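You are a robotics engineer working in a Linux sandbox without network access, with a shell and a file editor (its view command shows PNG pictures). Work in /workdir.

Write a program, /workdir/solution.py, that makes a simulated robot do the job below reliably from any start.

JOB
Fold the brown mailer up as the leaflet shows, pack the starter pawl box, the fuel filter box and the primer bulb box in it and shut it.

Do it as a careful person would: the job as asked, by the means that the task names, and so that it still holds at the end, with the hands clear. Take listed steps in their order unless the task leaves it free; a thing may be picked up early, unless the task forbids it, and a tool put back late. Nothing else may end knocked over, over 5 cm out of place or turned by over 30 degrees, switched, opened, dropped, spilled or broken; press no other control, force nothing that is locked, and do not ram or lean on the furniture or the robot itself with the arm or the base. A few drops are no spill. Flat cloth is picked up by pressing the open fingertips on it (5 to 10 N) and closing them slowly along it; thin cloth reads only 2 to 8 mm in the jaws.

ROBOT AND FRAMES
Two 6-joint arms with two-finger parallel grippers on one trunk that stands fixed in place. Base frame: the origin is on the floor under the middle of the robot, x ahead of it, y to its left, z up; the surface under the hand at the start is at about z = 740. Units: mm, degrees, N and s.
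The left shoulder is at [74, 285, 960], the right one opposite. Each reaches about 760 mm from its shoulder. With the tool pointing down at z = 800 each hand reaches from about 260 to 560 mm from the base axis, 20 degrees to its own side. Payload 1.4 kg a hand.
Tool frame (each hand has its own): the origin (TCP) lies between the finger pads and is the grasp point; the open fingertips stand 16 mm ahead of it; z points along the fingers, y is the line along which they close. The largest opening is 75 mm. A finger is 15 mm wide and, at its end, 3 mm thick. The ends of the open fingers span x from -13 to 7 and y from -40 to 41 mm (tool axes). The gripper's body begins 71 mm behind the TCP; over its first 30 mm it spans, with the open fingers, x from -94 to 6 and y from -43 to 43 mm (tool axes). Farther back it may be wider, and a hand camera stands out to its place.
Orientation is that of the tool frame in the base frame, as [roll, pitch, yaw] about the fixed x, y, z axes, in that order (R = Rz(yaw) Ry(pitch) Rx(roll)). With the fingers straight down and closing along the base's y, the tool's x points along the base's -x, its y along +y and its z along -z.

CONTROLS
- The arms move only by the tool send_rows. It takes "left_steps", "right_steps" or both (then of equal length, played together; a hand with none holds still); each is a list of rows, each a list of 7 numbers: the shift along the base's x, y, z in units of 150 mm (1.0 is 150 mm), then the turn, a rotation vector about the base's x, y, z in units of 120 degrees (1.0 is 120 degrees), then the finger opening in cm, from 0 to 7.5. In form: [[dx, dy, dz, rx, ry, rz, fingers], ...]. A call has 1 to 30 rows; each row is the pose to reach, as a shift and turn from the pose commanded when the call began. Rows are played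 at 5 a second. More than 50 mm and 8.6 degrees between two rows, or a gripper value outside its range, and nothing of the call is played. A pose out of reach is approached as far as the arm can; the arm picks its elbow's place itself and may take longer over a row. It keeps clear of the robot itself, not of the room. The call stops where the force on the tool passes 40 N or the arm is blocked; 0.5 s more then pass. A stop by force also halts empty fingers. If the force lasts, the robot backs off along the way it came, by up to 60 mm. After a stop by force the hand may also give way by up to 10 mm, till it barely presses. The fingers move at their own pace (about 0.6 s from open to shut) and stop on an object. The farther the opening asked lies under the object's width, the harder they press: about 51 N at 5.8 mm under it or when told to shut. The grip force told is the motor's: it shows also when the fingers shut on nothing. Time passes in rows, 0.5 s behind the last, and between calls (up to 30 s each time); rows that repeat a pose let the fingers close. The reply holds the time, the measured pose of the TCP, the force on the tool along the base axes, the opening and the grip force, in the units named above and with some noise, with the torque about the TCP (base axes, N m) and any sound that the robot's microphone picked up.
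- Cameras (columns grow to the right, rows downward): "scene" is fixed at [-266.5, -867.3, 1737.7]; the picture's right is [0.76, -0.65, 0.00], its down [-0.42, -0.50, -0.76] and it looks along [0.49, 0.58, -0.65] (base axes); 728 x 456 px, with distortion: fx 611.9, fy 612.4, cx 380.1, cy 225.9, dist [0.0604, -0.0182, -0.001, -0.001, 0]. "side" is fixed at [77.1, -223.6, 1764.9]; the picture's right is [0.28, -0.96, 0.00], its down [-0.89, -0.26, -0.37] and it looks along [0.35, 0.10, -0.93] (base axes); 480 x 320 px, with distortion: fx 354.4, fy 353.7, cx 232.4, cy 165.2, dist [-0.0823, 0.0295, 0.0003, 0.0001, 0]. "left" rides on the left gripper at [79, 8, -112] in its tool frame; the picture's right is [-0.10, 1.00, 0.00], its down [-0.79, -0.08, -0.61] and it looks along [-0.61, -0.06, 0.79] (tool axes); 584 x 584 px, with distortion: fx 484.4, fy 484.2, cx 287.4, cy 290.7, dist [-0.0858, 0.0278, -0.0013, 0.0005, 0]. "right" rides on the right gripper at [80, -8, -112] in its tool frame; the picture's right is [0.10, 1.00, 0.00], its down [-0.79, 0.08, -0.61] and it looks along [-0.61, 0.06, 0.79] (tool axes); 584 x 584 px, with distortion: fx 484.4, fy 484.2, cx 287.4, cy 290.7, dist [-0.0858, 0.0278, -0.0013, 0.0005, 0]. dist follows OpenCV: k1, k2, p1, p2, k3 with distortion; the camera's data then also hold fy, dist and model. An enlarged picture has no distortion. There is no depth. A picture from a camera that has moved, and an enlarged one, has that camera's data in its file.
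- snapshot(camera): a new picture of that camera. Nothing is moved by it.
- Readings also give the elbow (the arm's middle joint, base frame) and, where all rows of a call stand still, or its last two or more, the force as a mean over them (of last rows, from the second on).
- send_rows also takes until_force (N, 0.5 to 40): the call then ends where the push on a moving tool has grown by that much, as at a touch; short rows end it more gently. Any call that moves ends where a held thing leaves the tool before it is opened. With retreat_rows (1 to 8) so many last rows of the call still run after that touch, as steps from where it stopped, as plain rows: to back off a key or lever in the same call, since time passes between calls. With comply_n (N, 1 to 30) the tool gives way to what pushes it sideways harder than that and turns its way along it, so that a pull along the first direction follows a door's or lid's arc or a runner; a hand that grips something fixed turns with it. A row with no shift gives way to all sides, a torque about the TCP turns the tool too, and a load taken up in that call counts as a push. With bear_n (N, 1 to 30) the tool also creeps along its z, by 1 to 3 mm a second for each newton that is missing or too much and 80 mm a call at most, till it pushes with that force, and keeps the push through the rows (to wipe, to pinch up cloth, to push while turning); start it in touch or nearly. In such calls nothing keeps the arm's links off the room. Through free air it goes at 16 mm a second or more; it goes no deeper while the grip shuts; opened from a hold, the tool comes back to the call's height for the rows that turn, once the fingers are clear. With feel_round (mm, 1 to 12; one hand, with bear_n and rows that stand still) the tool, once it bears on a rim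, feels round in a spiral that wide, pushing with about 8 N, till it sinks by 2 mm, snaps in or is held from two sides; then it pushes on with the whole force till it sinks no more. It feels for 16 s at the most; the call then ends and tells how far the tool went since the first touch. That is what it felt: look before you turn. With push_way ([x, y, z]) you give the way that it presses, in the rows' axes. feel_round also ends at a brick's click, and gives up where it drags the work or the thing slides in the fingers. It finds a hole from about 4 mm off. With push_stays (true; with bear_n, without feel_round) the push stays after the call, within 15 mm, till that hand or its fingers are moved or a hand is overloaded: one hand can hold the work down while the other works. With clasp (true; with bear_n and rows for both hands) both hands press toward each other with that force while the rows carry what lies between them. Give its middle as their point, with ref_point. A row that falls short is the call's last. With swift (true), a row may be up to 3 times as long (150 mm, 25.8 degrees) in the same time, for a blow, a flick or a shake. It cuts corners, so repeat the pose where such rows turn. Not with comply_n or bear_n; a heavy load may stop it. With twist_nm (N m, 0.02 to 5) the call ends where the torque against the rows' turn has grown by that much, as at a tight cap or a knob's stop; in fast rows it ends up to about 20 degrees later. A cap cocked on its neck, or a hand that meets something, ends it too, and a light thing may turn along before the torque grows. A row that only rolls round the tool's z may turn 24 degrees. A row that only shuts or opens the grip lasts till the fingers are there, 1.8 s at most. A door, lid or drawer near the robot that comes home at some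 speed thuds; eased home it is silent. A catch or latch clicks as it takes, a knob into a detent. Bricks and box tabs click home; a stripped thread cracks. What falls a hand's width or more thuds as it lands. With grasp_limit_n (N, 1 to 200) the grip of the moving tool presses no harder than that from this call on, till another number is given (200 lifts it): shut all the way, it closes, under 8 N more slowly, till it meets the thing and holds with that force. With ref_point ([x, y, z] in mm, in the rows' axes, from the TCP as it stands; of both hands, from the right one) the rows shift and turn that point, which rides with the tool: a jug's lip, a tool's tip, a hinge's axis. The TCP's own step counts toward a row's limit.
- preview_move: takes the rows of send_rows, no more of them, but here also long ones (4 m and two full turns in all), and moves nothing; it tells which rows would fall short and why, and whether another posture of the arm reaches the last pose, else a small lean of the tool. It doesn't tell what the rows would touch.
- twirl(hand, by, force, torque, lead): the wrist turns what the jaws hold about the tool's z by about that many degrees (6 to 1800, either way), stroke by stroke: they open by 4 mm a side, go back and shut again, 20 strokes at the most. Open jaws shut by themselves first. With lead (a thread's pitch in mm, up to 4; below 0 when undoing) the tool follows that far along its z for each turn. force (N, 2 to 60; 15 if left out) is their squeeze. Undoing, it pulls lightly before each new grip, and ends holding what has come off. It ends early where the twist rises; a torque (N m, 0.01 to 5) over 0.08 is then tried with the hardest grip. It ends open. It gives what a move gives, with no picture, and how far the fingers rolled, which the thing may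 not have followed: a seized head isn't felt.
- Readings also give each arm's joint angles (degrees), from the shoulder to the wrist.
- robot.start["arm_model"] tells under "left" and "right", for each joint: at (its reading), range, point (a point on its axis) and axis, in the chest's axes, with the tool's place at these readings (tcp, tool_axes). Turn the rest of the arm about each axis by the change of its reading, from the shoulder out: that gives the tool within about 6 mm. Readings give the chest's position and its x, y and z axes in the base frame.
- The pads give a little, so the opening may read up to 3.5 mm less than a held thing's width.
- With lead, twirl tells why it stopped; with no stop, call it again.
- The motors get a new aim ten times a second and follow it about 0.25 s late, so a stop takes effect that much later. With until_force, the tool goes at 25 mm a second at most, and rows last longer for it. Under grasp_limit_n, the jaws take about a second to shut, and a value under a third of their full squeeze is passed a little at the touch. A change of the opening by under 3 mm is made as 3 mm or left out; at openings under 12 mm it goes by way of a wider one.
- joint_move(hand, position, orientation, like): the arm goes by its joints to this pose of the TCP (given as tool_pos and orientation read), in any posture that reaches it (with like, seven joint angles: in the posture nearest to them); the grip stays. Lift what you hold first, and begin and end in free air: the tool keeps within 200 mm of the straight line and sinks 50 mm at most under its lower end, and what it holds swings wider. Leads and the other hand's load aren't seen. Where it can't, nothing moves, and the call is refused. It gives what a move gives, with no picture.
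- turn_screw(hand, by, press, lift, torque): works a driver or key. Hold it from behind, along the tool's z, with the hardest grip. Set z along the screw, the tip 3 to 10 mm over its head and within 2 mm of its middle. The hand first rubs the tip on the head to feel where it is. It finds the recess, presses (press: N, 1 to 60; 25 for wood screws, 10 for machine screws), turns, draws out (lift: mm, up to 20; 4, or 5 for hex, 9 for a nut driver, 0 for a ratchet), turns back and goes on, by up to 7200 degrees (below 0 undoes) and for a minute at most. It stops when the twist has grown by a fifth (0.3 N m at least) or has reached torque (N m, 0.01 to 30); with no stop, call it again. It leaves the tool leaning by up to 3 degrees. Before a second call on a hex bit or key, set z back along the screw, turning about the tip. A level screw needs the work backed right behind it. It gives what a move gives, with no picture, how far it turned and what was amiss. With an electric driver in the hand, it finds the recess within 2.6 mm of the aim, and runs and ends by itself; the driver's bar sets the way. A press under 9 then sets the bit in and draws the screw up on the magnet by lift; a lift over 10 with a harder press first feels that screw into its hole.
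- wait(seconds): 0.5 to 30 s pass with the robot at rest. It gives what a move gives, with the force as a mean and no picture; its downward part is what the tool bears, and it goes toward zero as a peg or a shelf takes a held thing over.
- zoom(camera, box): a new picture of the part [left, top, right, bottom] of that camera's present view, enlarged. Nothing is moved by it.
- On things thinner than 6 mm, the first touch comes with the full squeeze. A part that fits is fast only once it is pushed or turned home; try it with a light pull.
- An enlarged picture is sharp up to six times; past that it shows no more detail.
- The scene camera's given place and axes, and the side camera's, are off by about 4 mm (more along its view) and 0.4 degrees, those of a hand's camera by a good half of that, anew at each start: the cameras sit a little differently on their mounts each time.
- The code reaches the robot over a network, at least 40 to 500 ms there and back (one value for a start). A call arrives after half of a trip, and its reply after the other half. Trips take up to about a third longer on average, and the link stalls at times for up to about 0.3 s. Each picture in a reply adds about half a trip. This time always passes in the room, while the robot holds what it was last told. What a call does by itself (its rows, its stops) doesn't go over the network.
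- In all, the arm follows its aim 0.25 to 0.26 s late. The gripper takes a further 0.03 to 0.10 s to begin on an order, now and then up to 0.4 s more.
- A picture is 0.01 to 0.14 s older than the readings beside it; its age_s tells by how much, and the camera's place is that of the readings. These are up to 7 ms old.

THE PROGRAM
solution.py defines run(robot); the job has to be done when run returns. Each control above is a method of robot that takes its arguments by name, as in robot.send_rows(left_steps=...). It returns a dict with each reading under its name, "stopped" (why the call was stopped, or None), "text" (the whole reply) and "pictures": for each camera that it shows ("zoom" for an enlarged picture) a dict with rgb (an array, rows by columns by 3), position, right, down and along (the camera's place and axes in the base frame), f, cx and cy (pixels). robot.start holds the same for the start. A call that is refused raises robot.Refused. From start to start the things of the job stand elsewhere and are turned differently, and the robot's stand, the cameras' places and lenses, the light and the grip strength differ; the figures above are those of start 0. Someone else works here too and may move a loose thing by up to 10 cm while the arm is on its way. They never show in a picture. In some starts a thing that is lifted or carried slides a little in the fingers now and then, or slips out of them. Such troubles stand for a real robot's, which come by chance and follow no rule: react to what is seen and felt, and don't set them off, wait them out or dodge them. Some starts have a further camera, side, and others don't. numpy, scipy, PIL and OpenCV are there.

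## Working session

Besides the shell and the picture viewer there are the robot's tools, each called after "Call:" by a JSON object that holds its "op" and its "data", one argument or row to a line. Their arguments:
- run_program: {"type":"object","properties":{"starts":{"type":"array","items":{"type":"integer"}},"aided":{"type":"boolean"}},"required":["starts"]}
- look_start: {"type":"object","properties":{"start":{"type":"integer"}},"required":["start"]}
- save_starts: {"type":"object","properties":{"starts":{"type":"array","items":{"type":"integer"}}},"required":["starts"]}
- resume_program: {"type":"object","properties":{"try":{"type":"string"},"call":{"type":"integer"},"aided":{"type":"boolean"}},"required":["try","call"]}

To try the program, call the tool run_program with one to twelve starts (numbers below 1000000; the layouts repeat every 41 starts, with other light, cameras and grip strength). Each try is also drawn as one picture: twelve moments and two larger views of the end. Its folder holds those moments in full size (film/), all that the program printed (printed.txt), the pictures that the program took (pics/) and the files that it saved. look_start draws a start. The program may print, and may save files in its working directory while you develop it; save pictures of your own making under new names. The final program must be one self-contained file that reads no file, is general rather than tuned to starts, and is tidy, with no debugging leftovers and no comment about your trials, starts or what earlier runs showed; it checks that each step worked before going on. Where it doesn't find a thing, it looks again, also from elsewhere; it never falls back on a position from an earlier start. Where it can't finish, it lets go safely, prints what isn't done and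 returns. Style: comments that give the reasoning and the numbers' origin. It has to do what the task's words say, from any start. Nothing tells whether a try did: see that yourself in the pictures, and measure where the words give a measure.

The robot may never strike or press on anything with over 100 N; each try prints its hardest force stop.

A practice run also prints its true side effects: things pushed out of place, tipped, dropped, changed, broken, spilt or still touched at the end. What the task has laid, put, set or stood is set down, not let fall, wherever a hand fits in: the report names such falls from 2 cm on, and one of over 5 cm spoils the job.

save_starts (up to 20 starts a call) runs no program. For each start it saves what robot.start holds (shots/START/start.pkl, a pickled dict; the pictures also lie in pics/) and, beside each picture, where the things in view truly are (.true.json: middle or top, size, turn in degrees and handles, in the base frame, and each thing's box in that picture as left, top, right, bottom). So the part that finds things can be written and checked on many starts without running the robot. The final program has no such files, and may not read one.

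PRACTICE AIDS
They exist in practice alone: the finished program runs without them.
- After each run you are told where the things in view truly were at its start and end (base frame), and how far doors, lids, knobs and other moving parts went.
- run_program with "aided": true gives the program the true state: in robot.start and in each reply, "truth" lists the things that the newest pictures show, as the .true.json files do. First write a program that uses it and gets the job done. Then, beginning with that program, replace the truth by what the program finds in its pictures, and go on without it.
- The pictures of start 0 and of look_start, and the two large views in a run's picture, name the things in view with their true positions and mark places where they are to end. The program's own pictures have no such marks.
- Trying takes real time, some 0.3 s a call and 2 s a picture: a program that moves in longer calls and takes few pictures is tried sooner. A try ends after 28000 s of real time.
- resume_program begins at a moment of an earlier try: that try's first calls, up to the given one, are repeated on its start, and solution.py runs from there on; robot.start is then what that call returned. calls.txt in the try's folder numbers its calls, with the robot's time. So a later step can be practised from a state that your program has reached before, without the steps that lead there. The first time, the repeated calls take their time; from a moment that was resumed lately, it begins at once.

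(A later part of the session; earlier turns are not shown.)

```bash
cd /workdir; ls; ls src dev; wc -l src/*.py dev/*.py; cat src/a_geo.py src/b_rig.py
```

```text
__pycache__
dev
pics
runs
shots
solution.py
src
start0
dev:
apex.py
cal.pkl
cal1.py
cal2.py
cal3.py
cal4.py
common.py
geo.py
harness.py
kin.py
kp.py
kp2.py
lay.py
lib0.py
load.py
mk.sh
mont.py
plot.py
rect.png
show.sh
vis.py

src:
a_geo.py
b_rig.py
c_card.py
d_cam.py
f_job.py
g_fold.py
  173 src/a_geo.py
  210 src/b_rig.py
   72 src/c_card.py
  205 src/d_cam.py
  107 src/f_job.py
   54 src/g_fold.py
   29 dev/apex.py
   29 dev/cal1.py
   30 dev/cal2.py
   46 dev/cal3.py
   28 dev/cal4.py
   29 dev/common.py
    7 dev/geo.py
   71 dev/harness.py
   17 dev/kin.py
   23 dev/kp.py
   14 dev/kp2.py
   18 dev/lay.py
  116 dev/lib0.py
    3 dev/load.py
   23 dev/mont.py
   11 dev/plot.py
   79 dev/vis.py
 1394 total
import cv2
import numpy as np
from scipy.optimize import least_squares
from scipy.spatial import cKDTree
from scipy.spatial.transform import Rotation

BENCH = 740.0
UP = np.array([0.0, 0.0, 1.0])
BACKWARD = np.array([-1.0, 0.0, 0.0])
HANDS = ("left", "right")


class Trouble(Exception):
    """A step did not work and could not be put right."""


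# ---------------------------------------------------------------- geometry

def unit(v):
    v = np.asarray(v, float)
    return v / np.linalg.norm(v)


def turn(axis, degrees):
    return Rotation.from_rotvec(unit(axis) * np.radians(degrees)).as_matrix()


def rotvec(R):
    return Rotation.from_matrix(R).as_rotvec()


def sind(a):
    return np.sin(np.radians(a))


def cosd(a):
    return np.cos(np.radians(a))


def wrap(a, period=360.0):
    return (a + period / 2) % period - period / 2


def cross(a, b):
    return np.array([a[1] * b[2] - a[2] * b[1], a[2] * b[0] - a[0] * b[2], a[0] * b[1] - a[1] * b[0]])


def tool_axes(z, x=None, y=None):
    """Tool orientation with the fingers along z and its x (or y) as near to the given one as can be."""
    z = unit(z)
    if x is None:
        x = cross(y, z)
    x = unit(np.asarray(x, float) - np.dot(x, z) * z)
    return np.stack([x, cross(z, x), z], 1)


# ---------------------------------------------------------------- one arm

# Link lengths from robot.start["arm_model"]. Poses are those of the fingertips' middle, 16 mm ahead of the TCP.
SHOULDER_OUT, UPPER_ARM, FOREARM, FOREARM_DROP, WRIST, TIP_ALONG, TIP_ASIDE = 20, 264, 245, 60, 74, 182.3, 44
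TIP_AHEAD = 16.0


def mount_point(side):
    return np.array([60.0, 300.0 * side, 960.0])


def chain(side, q):
    """Fingertip pose, joint points and joint axes for six joint angles in radians."""
    out = np.array([np.cos(q[0]), np.sin(q[0]), 0])
    across = np.array([-out[1], out[0], 0])

    def ray(a):
        return np.sin(a) * out + np.cos(a) * UP

    base = mount_point(side)
    shoulder = base + SHOULDER_OUT * out
    elbow = shoulder + UPPER_ARM * ray(q[1])
    knuckle = elbow + FOREARM * ray(q[1] + q[2]) + FOREARM_DROP * ray(q[1] + q[2] - np.pi / 2)
    link = ray(q[1] + q[2] + q[3])
    wrist = knuckle + WRIST * link
    z = np.cos(q[4]) * link + np.sin(q[4]) * across
    x0 = cross(across, link)
    x = np.cos(q[5]) * x0 + np.sin(q[5]) * cross(z, x0)
    return (wrist + TIP_ASIDE * x + TIP_ALONG * z, np.stack([x, cross(z, x), z], 1),
            np.array([base, shoulder, elbow, knuckle, wrist, wrist]),
            np.array([UP, across, across, across, -x0, z]))


def inverse(side, P, R):
    """Joint angles (elbow up) for a fingertip pose, or None when it is too far away."""
    w = P - TIP_ASIDE * R[:, 0] - TIP_ALONG * R[:, 2] - mount_point(side)
    swing = np.arctan2(w[1], w[0])
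    out = np.array([np.cos(swing), np.sin(swing), 0])
    across = np.array([-out[1], out[0], 0])
    z = R[:, 2]
    pitch = np.arctan2(-z @ out, -z[2])
    link = -np.sin(pitch) * out - np.cos(pitch) * UP
    knuckle = w - WRIST * link
    r, h = knuckle @ out - SHOULDER_OUT, knuckle[2]
    span, fore = np.hypot(r, h), np.hypot(FOREARM, FOREARM_DROP)
    if not 60 < span < UPPER_ARM + fore:
        return None
    lift = np.arctan2(r, h) - np.arccos((UPPER_ARM ** 2 + span ** 2 - fore ** 2) / (2 * UPPER_ARM * span))
    bend = np.arccos((span ** 2 - UPPER_ARM ** 2 - fore ** 2) / (2 * UPPER_ARM * fore)) + np.arctan2(FOREARM_DROP, FOREARM)
    x0 = cross(across, link)
    return np.array([swing, lift, bend, pitch - lift - bend + np.pi, np.arcsin(np.clip(z @ across, -1, 1)),
                     np.arctan2(cross(x0, R[:, 0]) @ z, x0 @ R[:, 0])])


# Joint ranges from the arm model; the swing is kept to the front and the elbow off its straight end.
LOW = np.radians([-110, -60, 22, -88, -88, -118])
HIGH = np.radians([110, 115, 172, 88, 88, 118])


def margin(q):
    """Degrees left to the nearest joint limit (negative beyond it)."""
    return -90.0 if q is None else float(np.degrees(np.minimum(q - LOW, HIGH - q).min()))


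def body_clearance(side, q):
    """Room (mm) left before the robot refuses a pose as too near its own chest plate or column.

    The balls round the hand and the two boxes were fitted to preview_move's answers; they hold to about 7 mm.
    """
    P, R, points, _ = chain(side, q)
    balls = np.array([[90, 10 * side, -139, 48], [-12, 45, -72, 59], [-12, -45, -72, 59], [0, 37, -13, 47], [0, -37, -13, 47]])
    centres, radii = np.vstack([P + balls[:, :3] @ R.T, points[[4, 3]]]), np.r_[balls[:, 3], 69, 82]
    return min((np.linalg.norm(np.maximum(np.maximum(low - centres, centres - high), 0), axis=1) - radii).min()
               for low, high in np.array([[[-200, -416, 814], [130, 416, 840]], [[-200, -40, 0], [5, 40, 2000]]]))


def weight_torques(side, q):
    """Rough joint torques (N m) from the links' own weight, which bends the arm a little."""
    P, R, points, axes = chain(side, q)
    masses = ((1.2, (points[1] + points[2]) / 2, 1), (1.0, (points[2] + points[3]) / 2, 2),
              (0.4, points[4], 3), (0.9, P + R @ [-35, 0, -116], 5))
    torques = np.zeros(6)
    for mass, at, last in masses:
        arm = at - points[:last + 1]
        torques[:last + 1] += 9.81e-3 * mass * (arm[:, 0] * axes[:last + 1, 1] - arm[:, 1] * axes[:last + 1, 0])
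    return torques


class ArmModel:
    """Maps the joint readings of one arm to where its fingertips and camera truly are.

    The numbers are: six joint zero errors, a shift and a tilt of the whole arm, six joint flexibilities (degrees
    per N m), and a shift and a turn of the camera on its mount. Their means and spreads were measured by fitting
    this model to hand-camera pictures of the flat blank.
    """

    MEAN = np.array([0, 0, 0, 0, 0, 0, 0, 0, -2, 0, -1.25, 0, .06, .10, .55, .8, .7, 0, 0, 0, 0, 0, 0])
    SPREAD = np.array([1, .7, .7, 3, 3, 4, 8, 6, 4, .3, .3, .001, .03, .04, .15, .25, .4, 2, 2, 1.5, .2, .2, .2])
    PLAY = np.radians([.12, .02, 0, .02, .03, .05])  # gear play: the link trails its motor by this much

    def __init__(self, side, numbers=None):
        self.side = side
        x = self.numbers = self.MEAN.copy() if numbers is None else numbers
        self.zero, self.shift, self.flex = np.radians(x[:6]), x[6:9], np.radians(x[11:17])
        self.tilt = Rotation.from_rotvec(np.radians([x[9], x[10], 0])).as_matrix()
        self.camera_shift, self.camera_turn = x[17:20], Rotation.from_rotvec(np.radians(x[20:23])).as_matrix()

    def pose(self, q, way=0, torques=None):
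        torques = weight_torques(self.side, q) if torques is None else torques
        P, R = chain(self.side, q + self.zero + self.flex * torques - self.PLAY * way)[:2]
        base = mount_point(self.side)
        return base + self.tilt @ (P - base) + self.shift, self.tilt @ R

    def joints(self, P, R):
        base = mount_point(self.side)
        q = inverse(self.side, base + self.tilt.T @ (P - self.shift - base), self.tilt.T @ R)
        return None if q is None else q - self.zero - self.flex * weight_torques(self.side, q - self.zero)


# ---------------------------------------------------------------- moving the arms

# The joints act as springs (N m per radian) behind some friction (the angle by which each trails its aim).
STIFFNESS = np.array([80.0, 80, 80, 10, 10, 10])
FRICTION = np.radians([.23, .7, .45, .45, .45, .33])
OPEN = 75.0


class Step:
    """A point on a hand's way: fingertip place, tool axes, opening, and the force to exert there."""

    def __init__(self, P=None, R=None, opening=None, push=(0, 0, 0), finger=0):
        self.P, self.R, self.opening, self.push, self.finger = P, R, opening, np.asarray(push, float), finger


class Arm:
    def __init__(self, name):
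        self.name, self.side = name, 1 if name == "left" else -1
        self.model = ArmModel(self.side)
        self.q = self.goal = self.aim = None  # joint angles: as read, as wanted, as commanded
        self.way, self.moved = np.zeros(6), np.zeros(6)
        self.step = None
        self.opening = self.gap = OPEN

    def read(self, reply):
        R = Rotation.from_euler("xyz", reply[self.name + "_orientation"], degrees=True).as_matrix()
        self.read_pose = np.array(reply[self.name + "_tool_pos"]) + TIP_AHEAD * R[:, 2], R
        q = inverse(self.side, *self.read_pose)
        if q is None:
            a = np.array(reply[self.name + "_joint angles"])
            q = np.radians([-self.side * a[0], a[1], a[3], a[4], self.side * (a[5] - 90), -self.side * a[6]])
        if self.q is not None:
            self.moved = np.where(abs(q - self.q) > np.radians(.1), np.sign(q - self.q), self.moved)
        self.q, self.gap = q, reply[self.name + "_opening"]
        self.force = np.array(reply[self.name + "_ft_force"])

    def pose(self):
        return self.model.pose(self.q, self.moved, weight_torques(self.side, self.q) - self.strain())

    def strain(self):
        """Joint torques beyond friction: what the arm presses with."""
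        if self.aim is None:
            return np.zeros(6)
        lag = self.aim - self.q
        return STIFFNESS * (lag - np.clip(lag, -FRICTION, FRICTION))

    def push(self):
        """The force at the fingertips that best explains the strain."""
        P, _, points, axes = chain(self.side, self.q)
        scatter = STIFFNESS * FRICTION
        return np.linalg.lstsq(np.cross(axes, P - points) / 1000 / scatter[:, None], self.strain() / scatter, rcond=None)[0]

    def load(self, q, push):
        """Joint torques that give the fingertips this push."""
        P, _, points, axes = chain(self.side, q)
        return np.cross(axes, P - points) @ push / 1000

    def give(self, way):
        """How many mm the fingertips yield for each newton along this way."""
        torques = self.load(self.q, way)
        return 1000 * torques @ (torques * (1 / STIFFNESS + self.model.flex))

    def command(self, q, push):
        """The aim that brings the joints to q: ahead of it by their friction and by the spring the push needs."""
        change = q - self.goal
        moving = abs(change) > np.radians(.08)
        self.way = np.where(moving, np.sign(change), self.way)
        self.goal = np.where(moving, q, self.goal)
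        give = self.load(q, push) * (1 / STIFFNESS + self.model.flex)
        aim = q + self.way * (FRICTION + ArmModel.PLAY) + give
        return np.clip(aim, LOW + np.radians(.7), HIGH - np.radians(.7))


class Rig:
    """Both arms, moved in true coordinates."""

    def __init__(self, robot):
        self.robot = robot
        self.arms = {name: Arm(name) for name in HANDS}
        self.heard = []
        self.take(robot.start)

    def take(self, reply):
        self.reply = reply
        for arm in self.arms.values():
            arm.read(reply)
        self.heard += [line for line in reply["text"].split("\n") if line.startswith("sound")]

    def jump(self, name, P, R):
        """Go by the joints through free air; this also tells exactly what the arm's aim is."""
        arm = self.arms[name]
        q = arm.model.joints(np.asarray(P, float), R)
        tip, axes = chain(arm.side, q)[:2]
        a = np.degrees(q)
        self.take(self.robot.joint_move(
            hand=name, position=(tip - TIP_AHEAD * axes[:, 2]).tolist(),
            orientation=Rotation.from_matrix(axes).as_euler("xyz", degrees=True).tolist(),
            like=[-arm.side * a[0], a[1], 0, a[2], a[3], 90 + arm.side * a[4], -arm.side * a[5]]))
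        arm.goal, arm.aim, arm.way = q, q, np.zeros(6)
        arm.step = Step(np.asarray(P, float), R, arm.opening)

    def move(self, speed=20.0, pause=0, by_joints=False, **ways):
        """Lead the hands through their steps together, at about `speed` mm a row. Tells whether all was played."""
        options = {k: ways.pop(k) for k in list(ways) if k not in HANDS}
        ways = {name: way if isinstance(way, list) else [way] for name, way in ways.items()}
        rows = {name: [] for name in ways}
        for k in range(max(len(way) for way in ways.values())):
            legs = {name: self.leg(name, way[min(k, len(way) - 1)]) for name, way in ways.items()}
            count = max(self.length(name, *leg, speed, by_joints) for name, leg in legs.items())
            for name, (a, b) in legs.items():
                arm = self.arms[name]
                for f in np.arange(1, count + 1) / count:
                    if by_joints:
                        q = (1 - f) * self.solve(name, a.P, a.R) + f * self.solve(name, b.P, b.R)
                    else:
                        R = Rotation.from_rotvec(f * rotvec(b.R @ a.R.T)).as_matrix() @ a.R
                        q = self.solve(name, a.P + f * (b.P - a.P), R)
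                    rows[name].append((arm.command(q, a.push + f * (b.push - a.push)), b.opening))
                arm.step = b
        return self.play({name: r + r[-1:] * pause for name, r in rows.items()}, **options)

    def leg(self, name, step):
        a = self.arms[name].step
        R = a.R if step.R is None else step.R
        opening = a.opening if step.opening is None else step.opening
        P = a.P if step.P is None else np.asarray(step.P, float) - step.finger * opening / 2 * R[:, 1]
        return a, Step(P, R, opening, step.push)

    def length(self, name, a, b, speed, by_joints):
        far = np.linalg.norm(b.P - a.P) + 2.5 * np.linalg.norm(b.push - a.push)
        angle = np.linalg.norm(rotvec(b.R @ a.R.T))
        if by_joints:
            angle = abs(self.solve(name, a.P, a.R) - self.solve(name, b.P, b.R)).max()
        return int(max(1, np.ceil(far / speed), np.ceil(np.degrees(angle) / min(7, speed / 3))))

    def solve(self, name, P, R):
        q = self.arms[name].model.joints(P, R)
        if margin(q) < -3:
            raise Trouble(f"the {name} hand cannot reach {np.round(P)}")
        return np.clip(q, LOW + np.radians(1), HIGH - np.radians(1))

    def play(self, rows, **options):
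        """Send joint aims as rows, split so that none exceeds the 50 mm and 8.6 degrees allowed."""
        def tcp(name, q):
            P, R = chain(self.arms[name].side, q)[:2]
            return P - TIP_AHEAD * R[:, 2], R

        for name, part in rows.items():
            room = min(body_clearance(self.arms[name].side, q) for q, _ in part)
            if room < 5:
                print("NEAR BODY", name, room)
        fine = {name: [] for name in rows}
        before = {name: self.arms[name].aim for name in rows}
        for k in range(len(next(iter(rows.values())))):
            ends = [(tcp(name, before[name]), tcp(name, rows[name][k][0])) for name in rows]
            count = int(max(max(np.linalg.norm(b[0] - a[0]) / 44, np.linalg.norm(rotvec(b[1] @ a[1].T)) / .13) for a, b in ends)) + 1
            for name in rows:
                q, opening = rows[name][k]
                fine[name] += [(before[name] + (q - before[name]) * i / count, opening) for i in range(1, count + 1)]
                before[name] = q
        for first in range(0, len(next(iter(fine.values()))), 30):
            steps = {}
            for name, part in fine.items():
                arm, part = self.arms[name], part[first:first + 30]
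                P0, R0 = tcp(name, arm.aim)
                poses = [(*tcp(name, q), opening) for q, opening in part]
                steps[name + "_steps"] = [[*((P - P0) / 150).tolist(), *(np.degrees(rotvec(R @ R0.T)) / 120).tolist(), float(opening) / 10]
                                          for P, R, opening in poses]
                arm.aim, arm.opening = part[-1]
            self.take(self.robot.send_rows(**steps, **options))
            if self.reply["stopped"] or "out of reach" in self.reply["text"]:
                self.lost_track(HANDS if self.reply["stopped"] else fine)
                return False
        return True

    def lost_track(self, names):
        """After a stop the aim is where the arm stands."""
        print("STOP", self.reply["stopped"], [l for l in self.reply["text"].split("\n") if "reach" in l])
        for name in names:
            arm = self.arms[name]
            arm.goal, arm.aim, arm.way = arm.q, arm.q, np.zeros(6)
            arm.step = Step(*arm.pose(), arm.opening)

    def miss(self, name):
        """How far the fingertips are from where they were sent."""
        arm = self.arms[name]
        return arm.pose()[0] - arm.step.P

    def settle(self, *names, within=1.5, tries=4):
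        """In free air: nudge the joints until the fingertips are where they were sent.

        Friction scatters, so a nudge starts out too weak and grows only for a joint that has not got there.
        """
        effort = {name: np.zeros(6) for name in names}
        for _ in range(tries):
            rows = {}
            for name in names:
                arm = self.arms[name]
                if np.linalg.norm(self.miss(name)) < within:
                    continue
                arm.goal = self.solve(name, arm.step.P, arm.step.R)
                error = arm.goal + ArmModel.PLAY * arm.moved - arm.q
                way = np.sign(error) * (abs(error) > np.radians([.1, .1, .1, .15, .15, .3]))
                arm.way = effort[name] = way * np.where(way * effort[name] > 0, abs(effort[name]) + .3, .75)
                rows[name] = [(np.where(way == 0, arm.q, arm.goal + arm.way * (FRICTION + ArmModel.PLAY)), arm.opening)]
            if not rows:
                return
            self.play(rows)
```

```bash
cd /workdir; cat src/c_card.py src/f_job.py src/g_fold.py
```

```text
# ---------------------------------------------------------------- the mailer's shape

# Mailer frame: origin under the middle of the floor panel, u to the right, v to the back, z up. Outlines and creases
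# were measured in pictures of the flat blank. Each entry: parent, a point of the crease, the way the panel extends
# from it, and its outline.
THICK = 3.0
MID = THICK / 2


def mirrored(half):
    return half + [(-u, v) for u, v in half[::-1] if u]


def panel_table():
    table = {
        "floor": (None, (0, 0), (0, 0), [(98.3, -56.6), (98.3, 56.6), (-98.3, 56.6), (-98.3, -56.6)]),
        "front": ("floor", (0, -56.5), (0, -1), mirrored([(0, -108.5), (5.3, -110), (9.2, -113.8), (10.7, -119.2), (95.1, -119.2), (95.1, -56.6)])),
        "back": ("floor", (0, 56.5), (0, 1), mirrored([(95.1, 56.6), (95.1, 119.6)])),
        "lid": ("back", (0, 119.6), (0, 1), mirrored([(87.6, 119.6), (87.6, 229.2)])),
        "tuck": ("lid", (0, 229.2), (0, 1), mirrored([(82.5, 229.2), (82.5, 264.2), (81.2, 272.2), (76.3, 279.4), (68.8, 284.1), (61.3, 285.5)])),
    }
    for s, tag in ((1, "R"), (-1, "L")):
        def add(name, parent, crease, outline):
            points = [(s * u, v) for u, v in outline]
            table[name + tag] = (parent, (s * crease, 0), (s, 0), points if s > 0 else points[::-1])

        ear = [(95.1, 59.8), (143.3, 59.8), (146.8, 63.6), (146.8, 101.2), (122.2, 115.2), (95.1, 117.5)]
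        inner = [(168.2, -53.4), (228.7, -50.7), (228.7, -40.5), (231.4, -38.6), (231.4, -20.4), (228.7, -18.6)]
        add("outer", "floor", 98.3, [(98.3, -56.8), (103.3, -57.7), (161.2, -57.7), (161.2, 57.7), (103.3, 57.7), (98.3, 56.8)])
        add("top", "outer" + tag, 161.2, [(161.2, -53.7), (168.2, -53.4), (168.2, 53.4), (161.2, 53.7)])
        add("inner", "top" + tag, 168.2, inner + [(u, -v) for u, v in inner[::-1]])
        add("backear", "back", 94.9, ear)
        add("frontear", "front", 94.9, [(u, -v) for u, v in ear[::-1]])
        add("wing", "lid", 87.0, [(87.6, 122.2), (95.3, 123.3), (105.3, 127.7), (114.5, 134.2), (123.1, 142.8), (132, 154.4),
                                  (140.8, 168.7), (140.8, 203.2), (87.6, 222.2)])
    return table


PANELS = panel_table()


class Mailer:
    """Where the mailer lies and how far each crease is bent."""

    def __init__(self, x, y, yaw, angles=None):
        self.x, self.y, self.yaw = x, y, yaw
        self.angles = dict.fromkeys(PANELS, 0.0) | (angles or {})
        self.axes = turn(UP, yaw)

    def at(self, u, v, z=0.0):
        return np.array([self.x, self.y, BENCH]) + self.axes @ [u, v, z]

    def way(self, u, v, z=0.0):
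        return self.axes @ [u, v, z]

    def local(self, P):
        return (np.asarray(P, float) - self.at(0, 0)) @ self.axes

    def frames(self):
        """For each panel the turn and shift that take its flat (u, v, z) to the room."""
        out = {}
        for name, (parent, crease, outward, _) in PANELS.items():
            if parent is None:
                out[name] = self.axes, self.at(0, 0)
                continue
            R, t = out[parent]
            bend = turn([outward[1], -outward[0], 0], self.angles[name])
            pivot = np.array([*crease, MID])
            out[name] = R @ bend, t + R @ (pivot - bend @ pivot)
        return out


# ---------------------------------------------------------------- the job

POKE = 4.0  # the opening for pushing: nearly shut, but with no squeeze that could nip the card
TOUCH = 5.0  # from the middle of the fingertips to the middle plane of a panel that they push


def leaning(way, degrees, camera):
    """Tool axes for a hand that leans from its fingertips toward `way`, with its camera on the side `camera`."""
    return tool_axes(-cosd(degrees) * UP - sind(degrees) * unit(way), x=camera)


class Crease:
    """A panel's crease. Places are given by how far out from it they are and how far above the parent's outer face."""

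    def __init__(self, mailer, panel, aside=0.0):
        parent, point, outward, _ = PANELS[panel]
        R, shift = mailer.frames()[parent]
        self.out, self.up = R @ [*outward, 0], R[:, 2]
        self.along = cross(self.up, self.out)
        self.origin = shift + R @ [*point, 0] + aside * self.along

    def at(self, out, up):
        return self.origin + self.way(out, up)

    def way(self, out, up):
        return out * self.out + up * self.up

    def polar(self, radius, angle, behind=0.0):
        """A point on the panel when bent by `angle`, or `behind` its middle plane on the outer side."""
        return self.at(0, MID) + self.turned(radius, behind, angle)

    def turned(self, radial, behind, angle):
        return self.way(radial * cosd(angle) + behind * sind(angle), radial * sind(angle) - behind * cosd(angle))

    def angle_at(self, P, behind=0.0):
        """How far the panel is bent when it touches P."""
        d = P - self.at(0, MID)
        out, up = d @ self.out, d @ self.up
        return wrap(np.degrees(np.arctan2(up, out) + np.arcsin(behind / max(np.hypot(out, up), 10))) - 90) + 90


class Job:
    def __init__(self, robot):
        self.rig = Rig(robot)
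        self.mailer = None
        self.samples = []

    def rest(self, name):
        side = self.rig.arms[name].side
        return Step([250, 430 * side, BENCH + 200], leaning([-1, 0, 0], 10, [-1, -.3 * side, 0]), OPEN)

    def park(self, *names):
        self.rig.move(**{name: self.rest(name) for name in names}, by_joints=True, speed=40)

    def hand_view(self, name):
        arm = self.rig.arms[name]
        view = View(self.rig.robot.snapshot(camera=name)["pictures"][name])
        view.hide_own_fingers(*arm.read_pose, arm.gap)
        return view

    def survey_poses(self, name, count):
        """Hand poses that look at the flat blank and differ as much as can be in their joint angles."""
        arm, m = self.rig.arms[name], self.mailer
        random = np.random.default_rng(0)
        found = []
        for _ in range(4000):
            P = m.at(random.uniform(-200, 200), random.uniform(-150, 230), random.uniform(55, 150))
            heading = np.radians(random.uniform(-120, 120) - 30 * arm.side)
            R = tool_axes([random.uniform(-.2, 1), -arm.side * random.uniform(-.3, 1.3), -1], x=[-np.cos(heading), -np.sin(heading), 0])
            camera, sight = P + R @ [80, 0, -128], R @ [-.61, 0, .79]
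            body = P + np.array([[-94, 43, -87], [-94, -43, -87], [105, 0, -128], [-44, 0, -200]]) @ R.T
            if sight[2] > -.7 or body[:, 0].min() < 200 or body[:, 2].min() < BENCH + 80 or np.linalg.norm((body - m.at(0, 0))[:, :2], axis=1).max() > 300:
                continue
            seen = ((np.c_[BORDER, np.zeros(len(BORDER))][::20] - m.local(camera)) @ m.axes.T) @ np.stack([R @ [-.79, 0, -.61], R[:, 1], sight], 1)
            seen = seen[:, :2] / seen[:, 2:]
            seen = seen[(seen[:, 0] > -.55) & (seen[:, 0] < -.08) & (abs(seen[:, 1]) < .55)]
            q = arm.model.joints(P, R)
            if len(seen) >= 22 and seen.std(0).min() > .09 and margin(q) > 5 and (P[1] - m.y) * arm.side > -80:
                found.append((q, Step(P, R, OPEN)))
            if len(found) == 80:
                break
        joints = np.array([q for q, _ in found]) / np.radians([20, 20, 25, 30, 25, 70])
        chosen = [int(np.linalg.norm(joints - joints.mean(0), axis=1).argmin())]
        while len(chosen) < min(count, len(found)):
            chosen.append(int(np.linalg.norm(joints[:, None] - joints[chosen], axis=2).min(1).argmax()))
        return [found[i][1] for i in sorted(chosen, key=lambda i: joints[i, 5])]

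    def survey(self, spread=(6, 6, .6)):
        """Look at the flat blank from many hand poses and learn from it where the hands truly are."""
        for name in HANDS:
            arm = self.rig.arms[name]
            for step in self.survey_poses(name, 8):
                self.rig.move(**{name: step}, by_joints=True, speed=35, pause=1)
                view = self.hand_view(name)
                fit = camera_over_blank(view, self.mailer)
                if fit is not None:
                    self.samples.append(Sample(arm, view, fit, fingertip_rays(view, *arm.read_pose, arm.gap)))
            self.park(name)
        self.mailer, misfit = calibrate(self.rig.arms, self.samples, self.mailer, spread)
        print("survey", [s.name[0] for s in self.samples], misfit)

    def best_axes(self, name, places, choices):
        """Of several tool orientations, the one that keeps the arm farthest from its limits at all the places."""
        model = self.rig.arms[name].model
        return max(choices, key=lambda R: min(margin(model.joints(P, R)) for P in places))

    # ------------------------------------------------------------ basic moves on the card

    def approach(self, name, P, R, opening, height=60.0, finger=0):
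        """Come over P through free air and down to just above it."""
        self.rig.move(**{name: Step(P + height * UP, R, opening, finger=finger)}, by_joints=True, speed=35)
        self.rig.move(**{name: Step(P + 10 * UP, finger=finger)})
        self.rig.settle(name)

    def hold(self, name, P, R, push, opening=POKE, height=90.0):
        """Come down on P and keep pressing there, so that the mailer stays put."""
        self.approach(name, P, R, opening, height)
        self.rig.move(**{name: [Step(P), Step(P, push=push)]}, speed=12, pause=1)

    def crack(self, name, crease, radius, top, squeeze, lift):
        """Bend a flat flap up to `top` degrees by friction, so that it keeps a gap to the bench. Tells if it held.

        One finger stands on the bench and presses its pad against the flap's cut edge. The pad must be nearly
        upright to meet the 3 mm edge at its foot; a lean of 4 degrees just keeps the other finger off the card.
        """
        rig, arm = self.rig, self.rig.arms[name]
        R = leaning(crease.out, 4, BACKWARD)
        outer = np.sign(R[:, 1] @ crease.out)
        self.approach(name, crease.at(radius + 12, 0), R, 70, 40, outer)
        rig.move(**{name: [Step(crease.at(radius + 12, 0), push=-3 * UP, finger=outer),
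                           Step(crease.at(radius, 0), push=crease.way(-squeeze, -4), finger=outer)]}, speed=8, pause=1)
        self.note('edge', name)
        for angle in np.arange(5, top + 25, 5):
            rig.move(**{name: Step(crease.polar(radius, angle, 1), push=crease.turned(-squeeze, -lift * min(1, .17 + angle / 15), angle), finger=outer)}, speed=10)
            P, R = arm.pose()
            tip = P + outer * arm.gap / 2 * R[:, 1]
            reached, held = crease.angle_at(tip, 1), np.linalg.norm(tip - crease.at(0, MID)) > radius - 14
            self.note(f'crack {angle} {reached:.0f} r{np.linalg.norm(tip - crease.at(0, MID)):.1f}', name)
            if reached > top or not held:
                break
        if held:
            rig.move(**{name: [Step(crease.polar(radius, reached, 1), finger=outer), Step(crease.polar(radius + 20, reached), finger=outer)]})
        else:
            rig.move(**{name: [Step(tip + 25 * UP, finger=outer), Step(crease.at(radius + 12, 40), finger=outer)]})
        return held

    def sweep(self, name, crease, path, moment, most=14.0):
        """Push a panel round its crease. `path` lists radius, angle and tool axes.

        The arm is soft, so each step is sent with the force that the last one turned out to need.
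        """
        rig, arm = self.rig, self.rig.arms[name]
        for radius, angle, R in path:
            normal = crease.turned(0, -1, angle)
            rig.move(**{name: Step(crease.polar(radius, angle, TOUCH), R, push=moment / radius * normal)}, speed=14)
            lag = -rig.miss(name) @ normal
            self.note(f'sweep {radius:.0f} {angle:.0f} M{moment:.0f} lag {lag:.1f} at {crease.angle_at(arm.pose()[0], TOUCH):.0f}', name)
            moment = np.clip(moment + .7 * lag / arm.give(normal) * radius, 0, most * radius)
        return crease.angle_at(arm.pose()[0], TOUCH)
```

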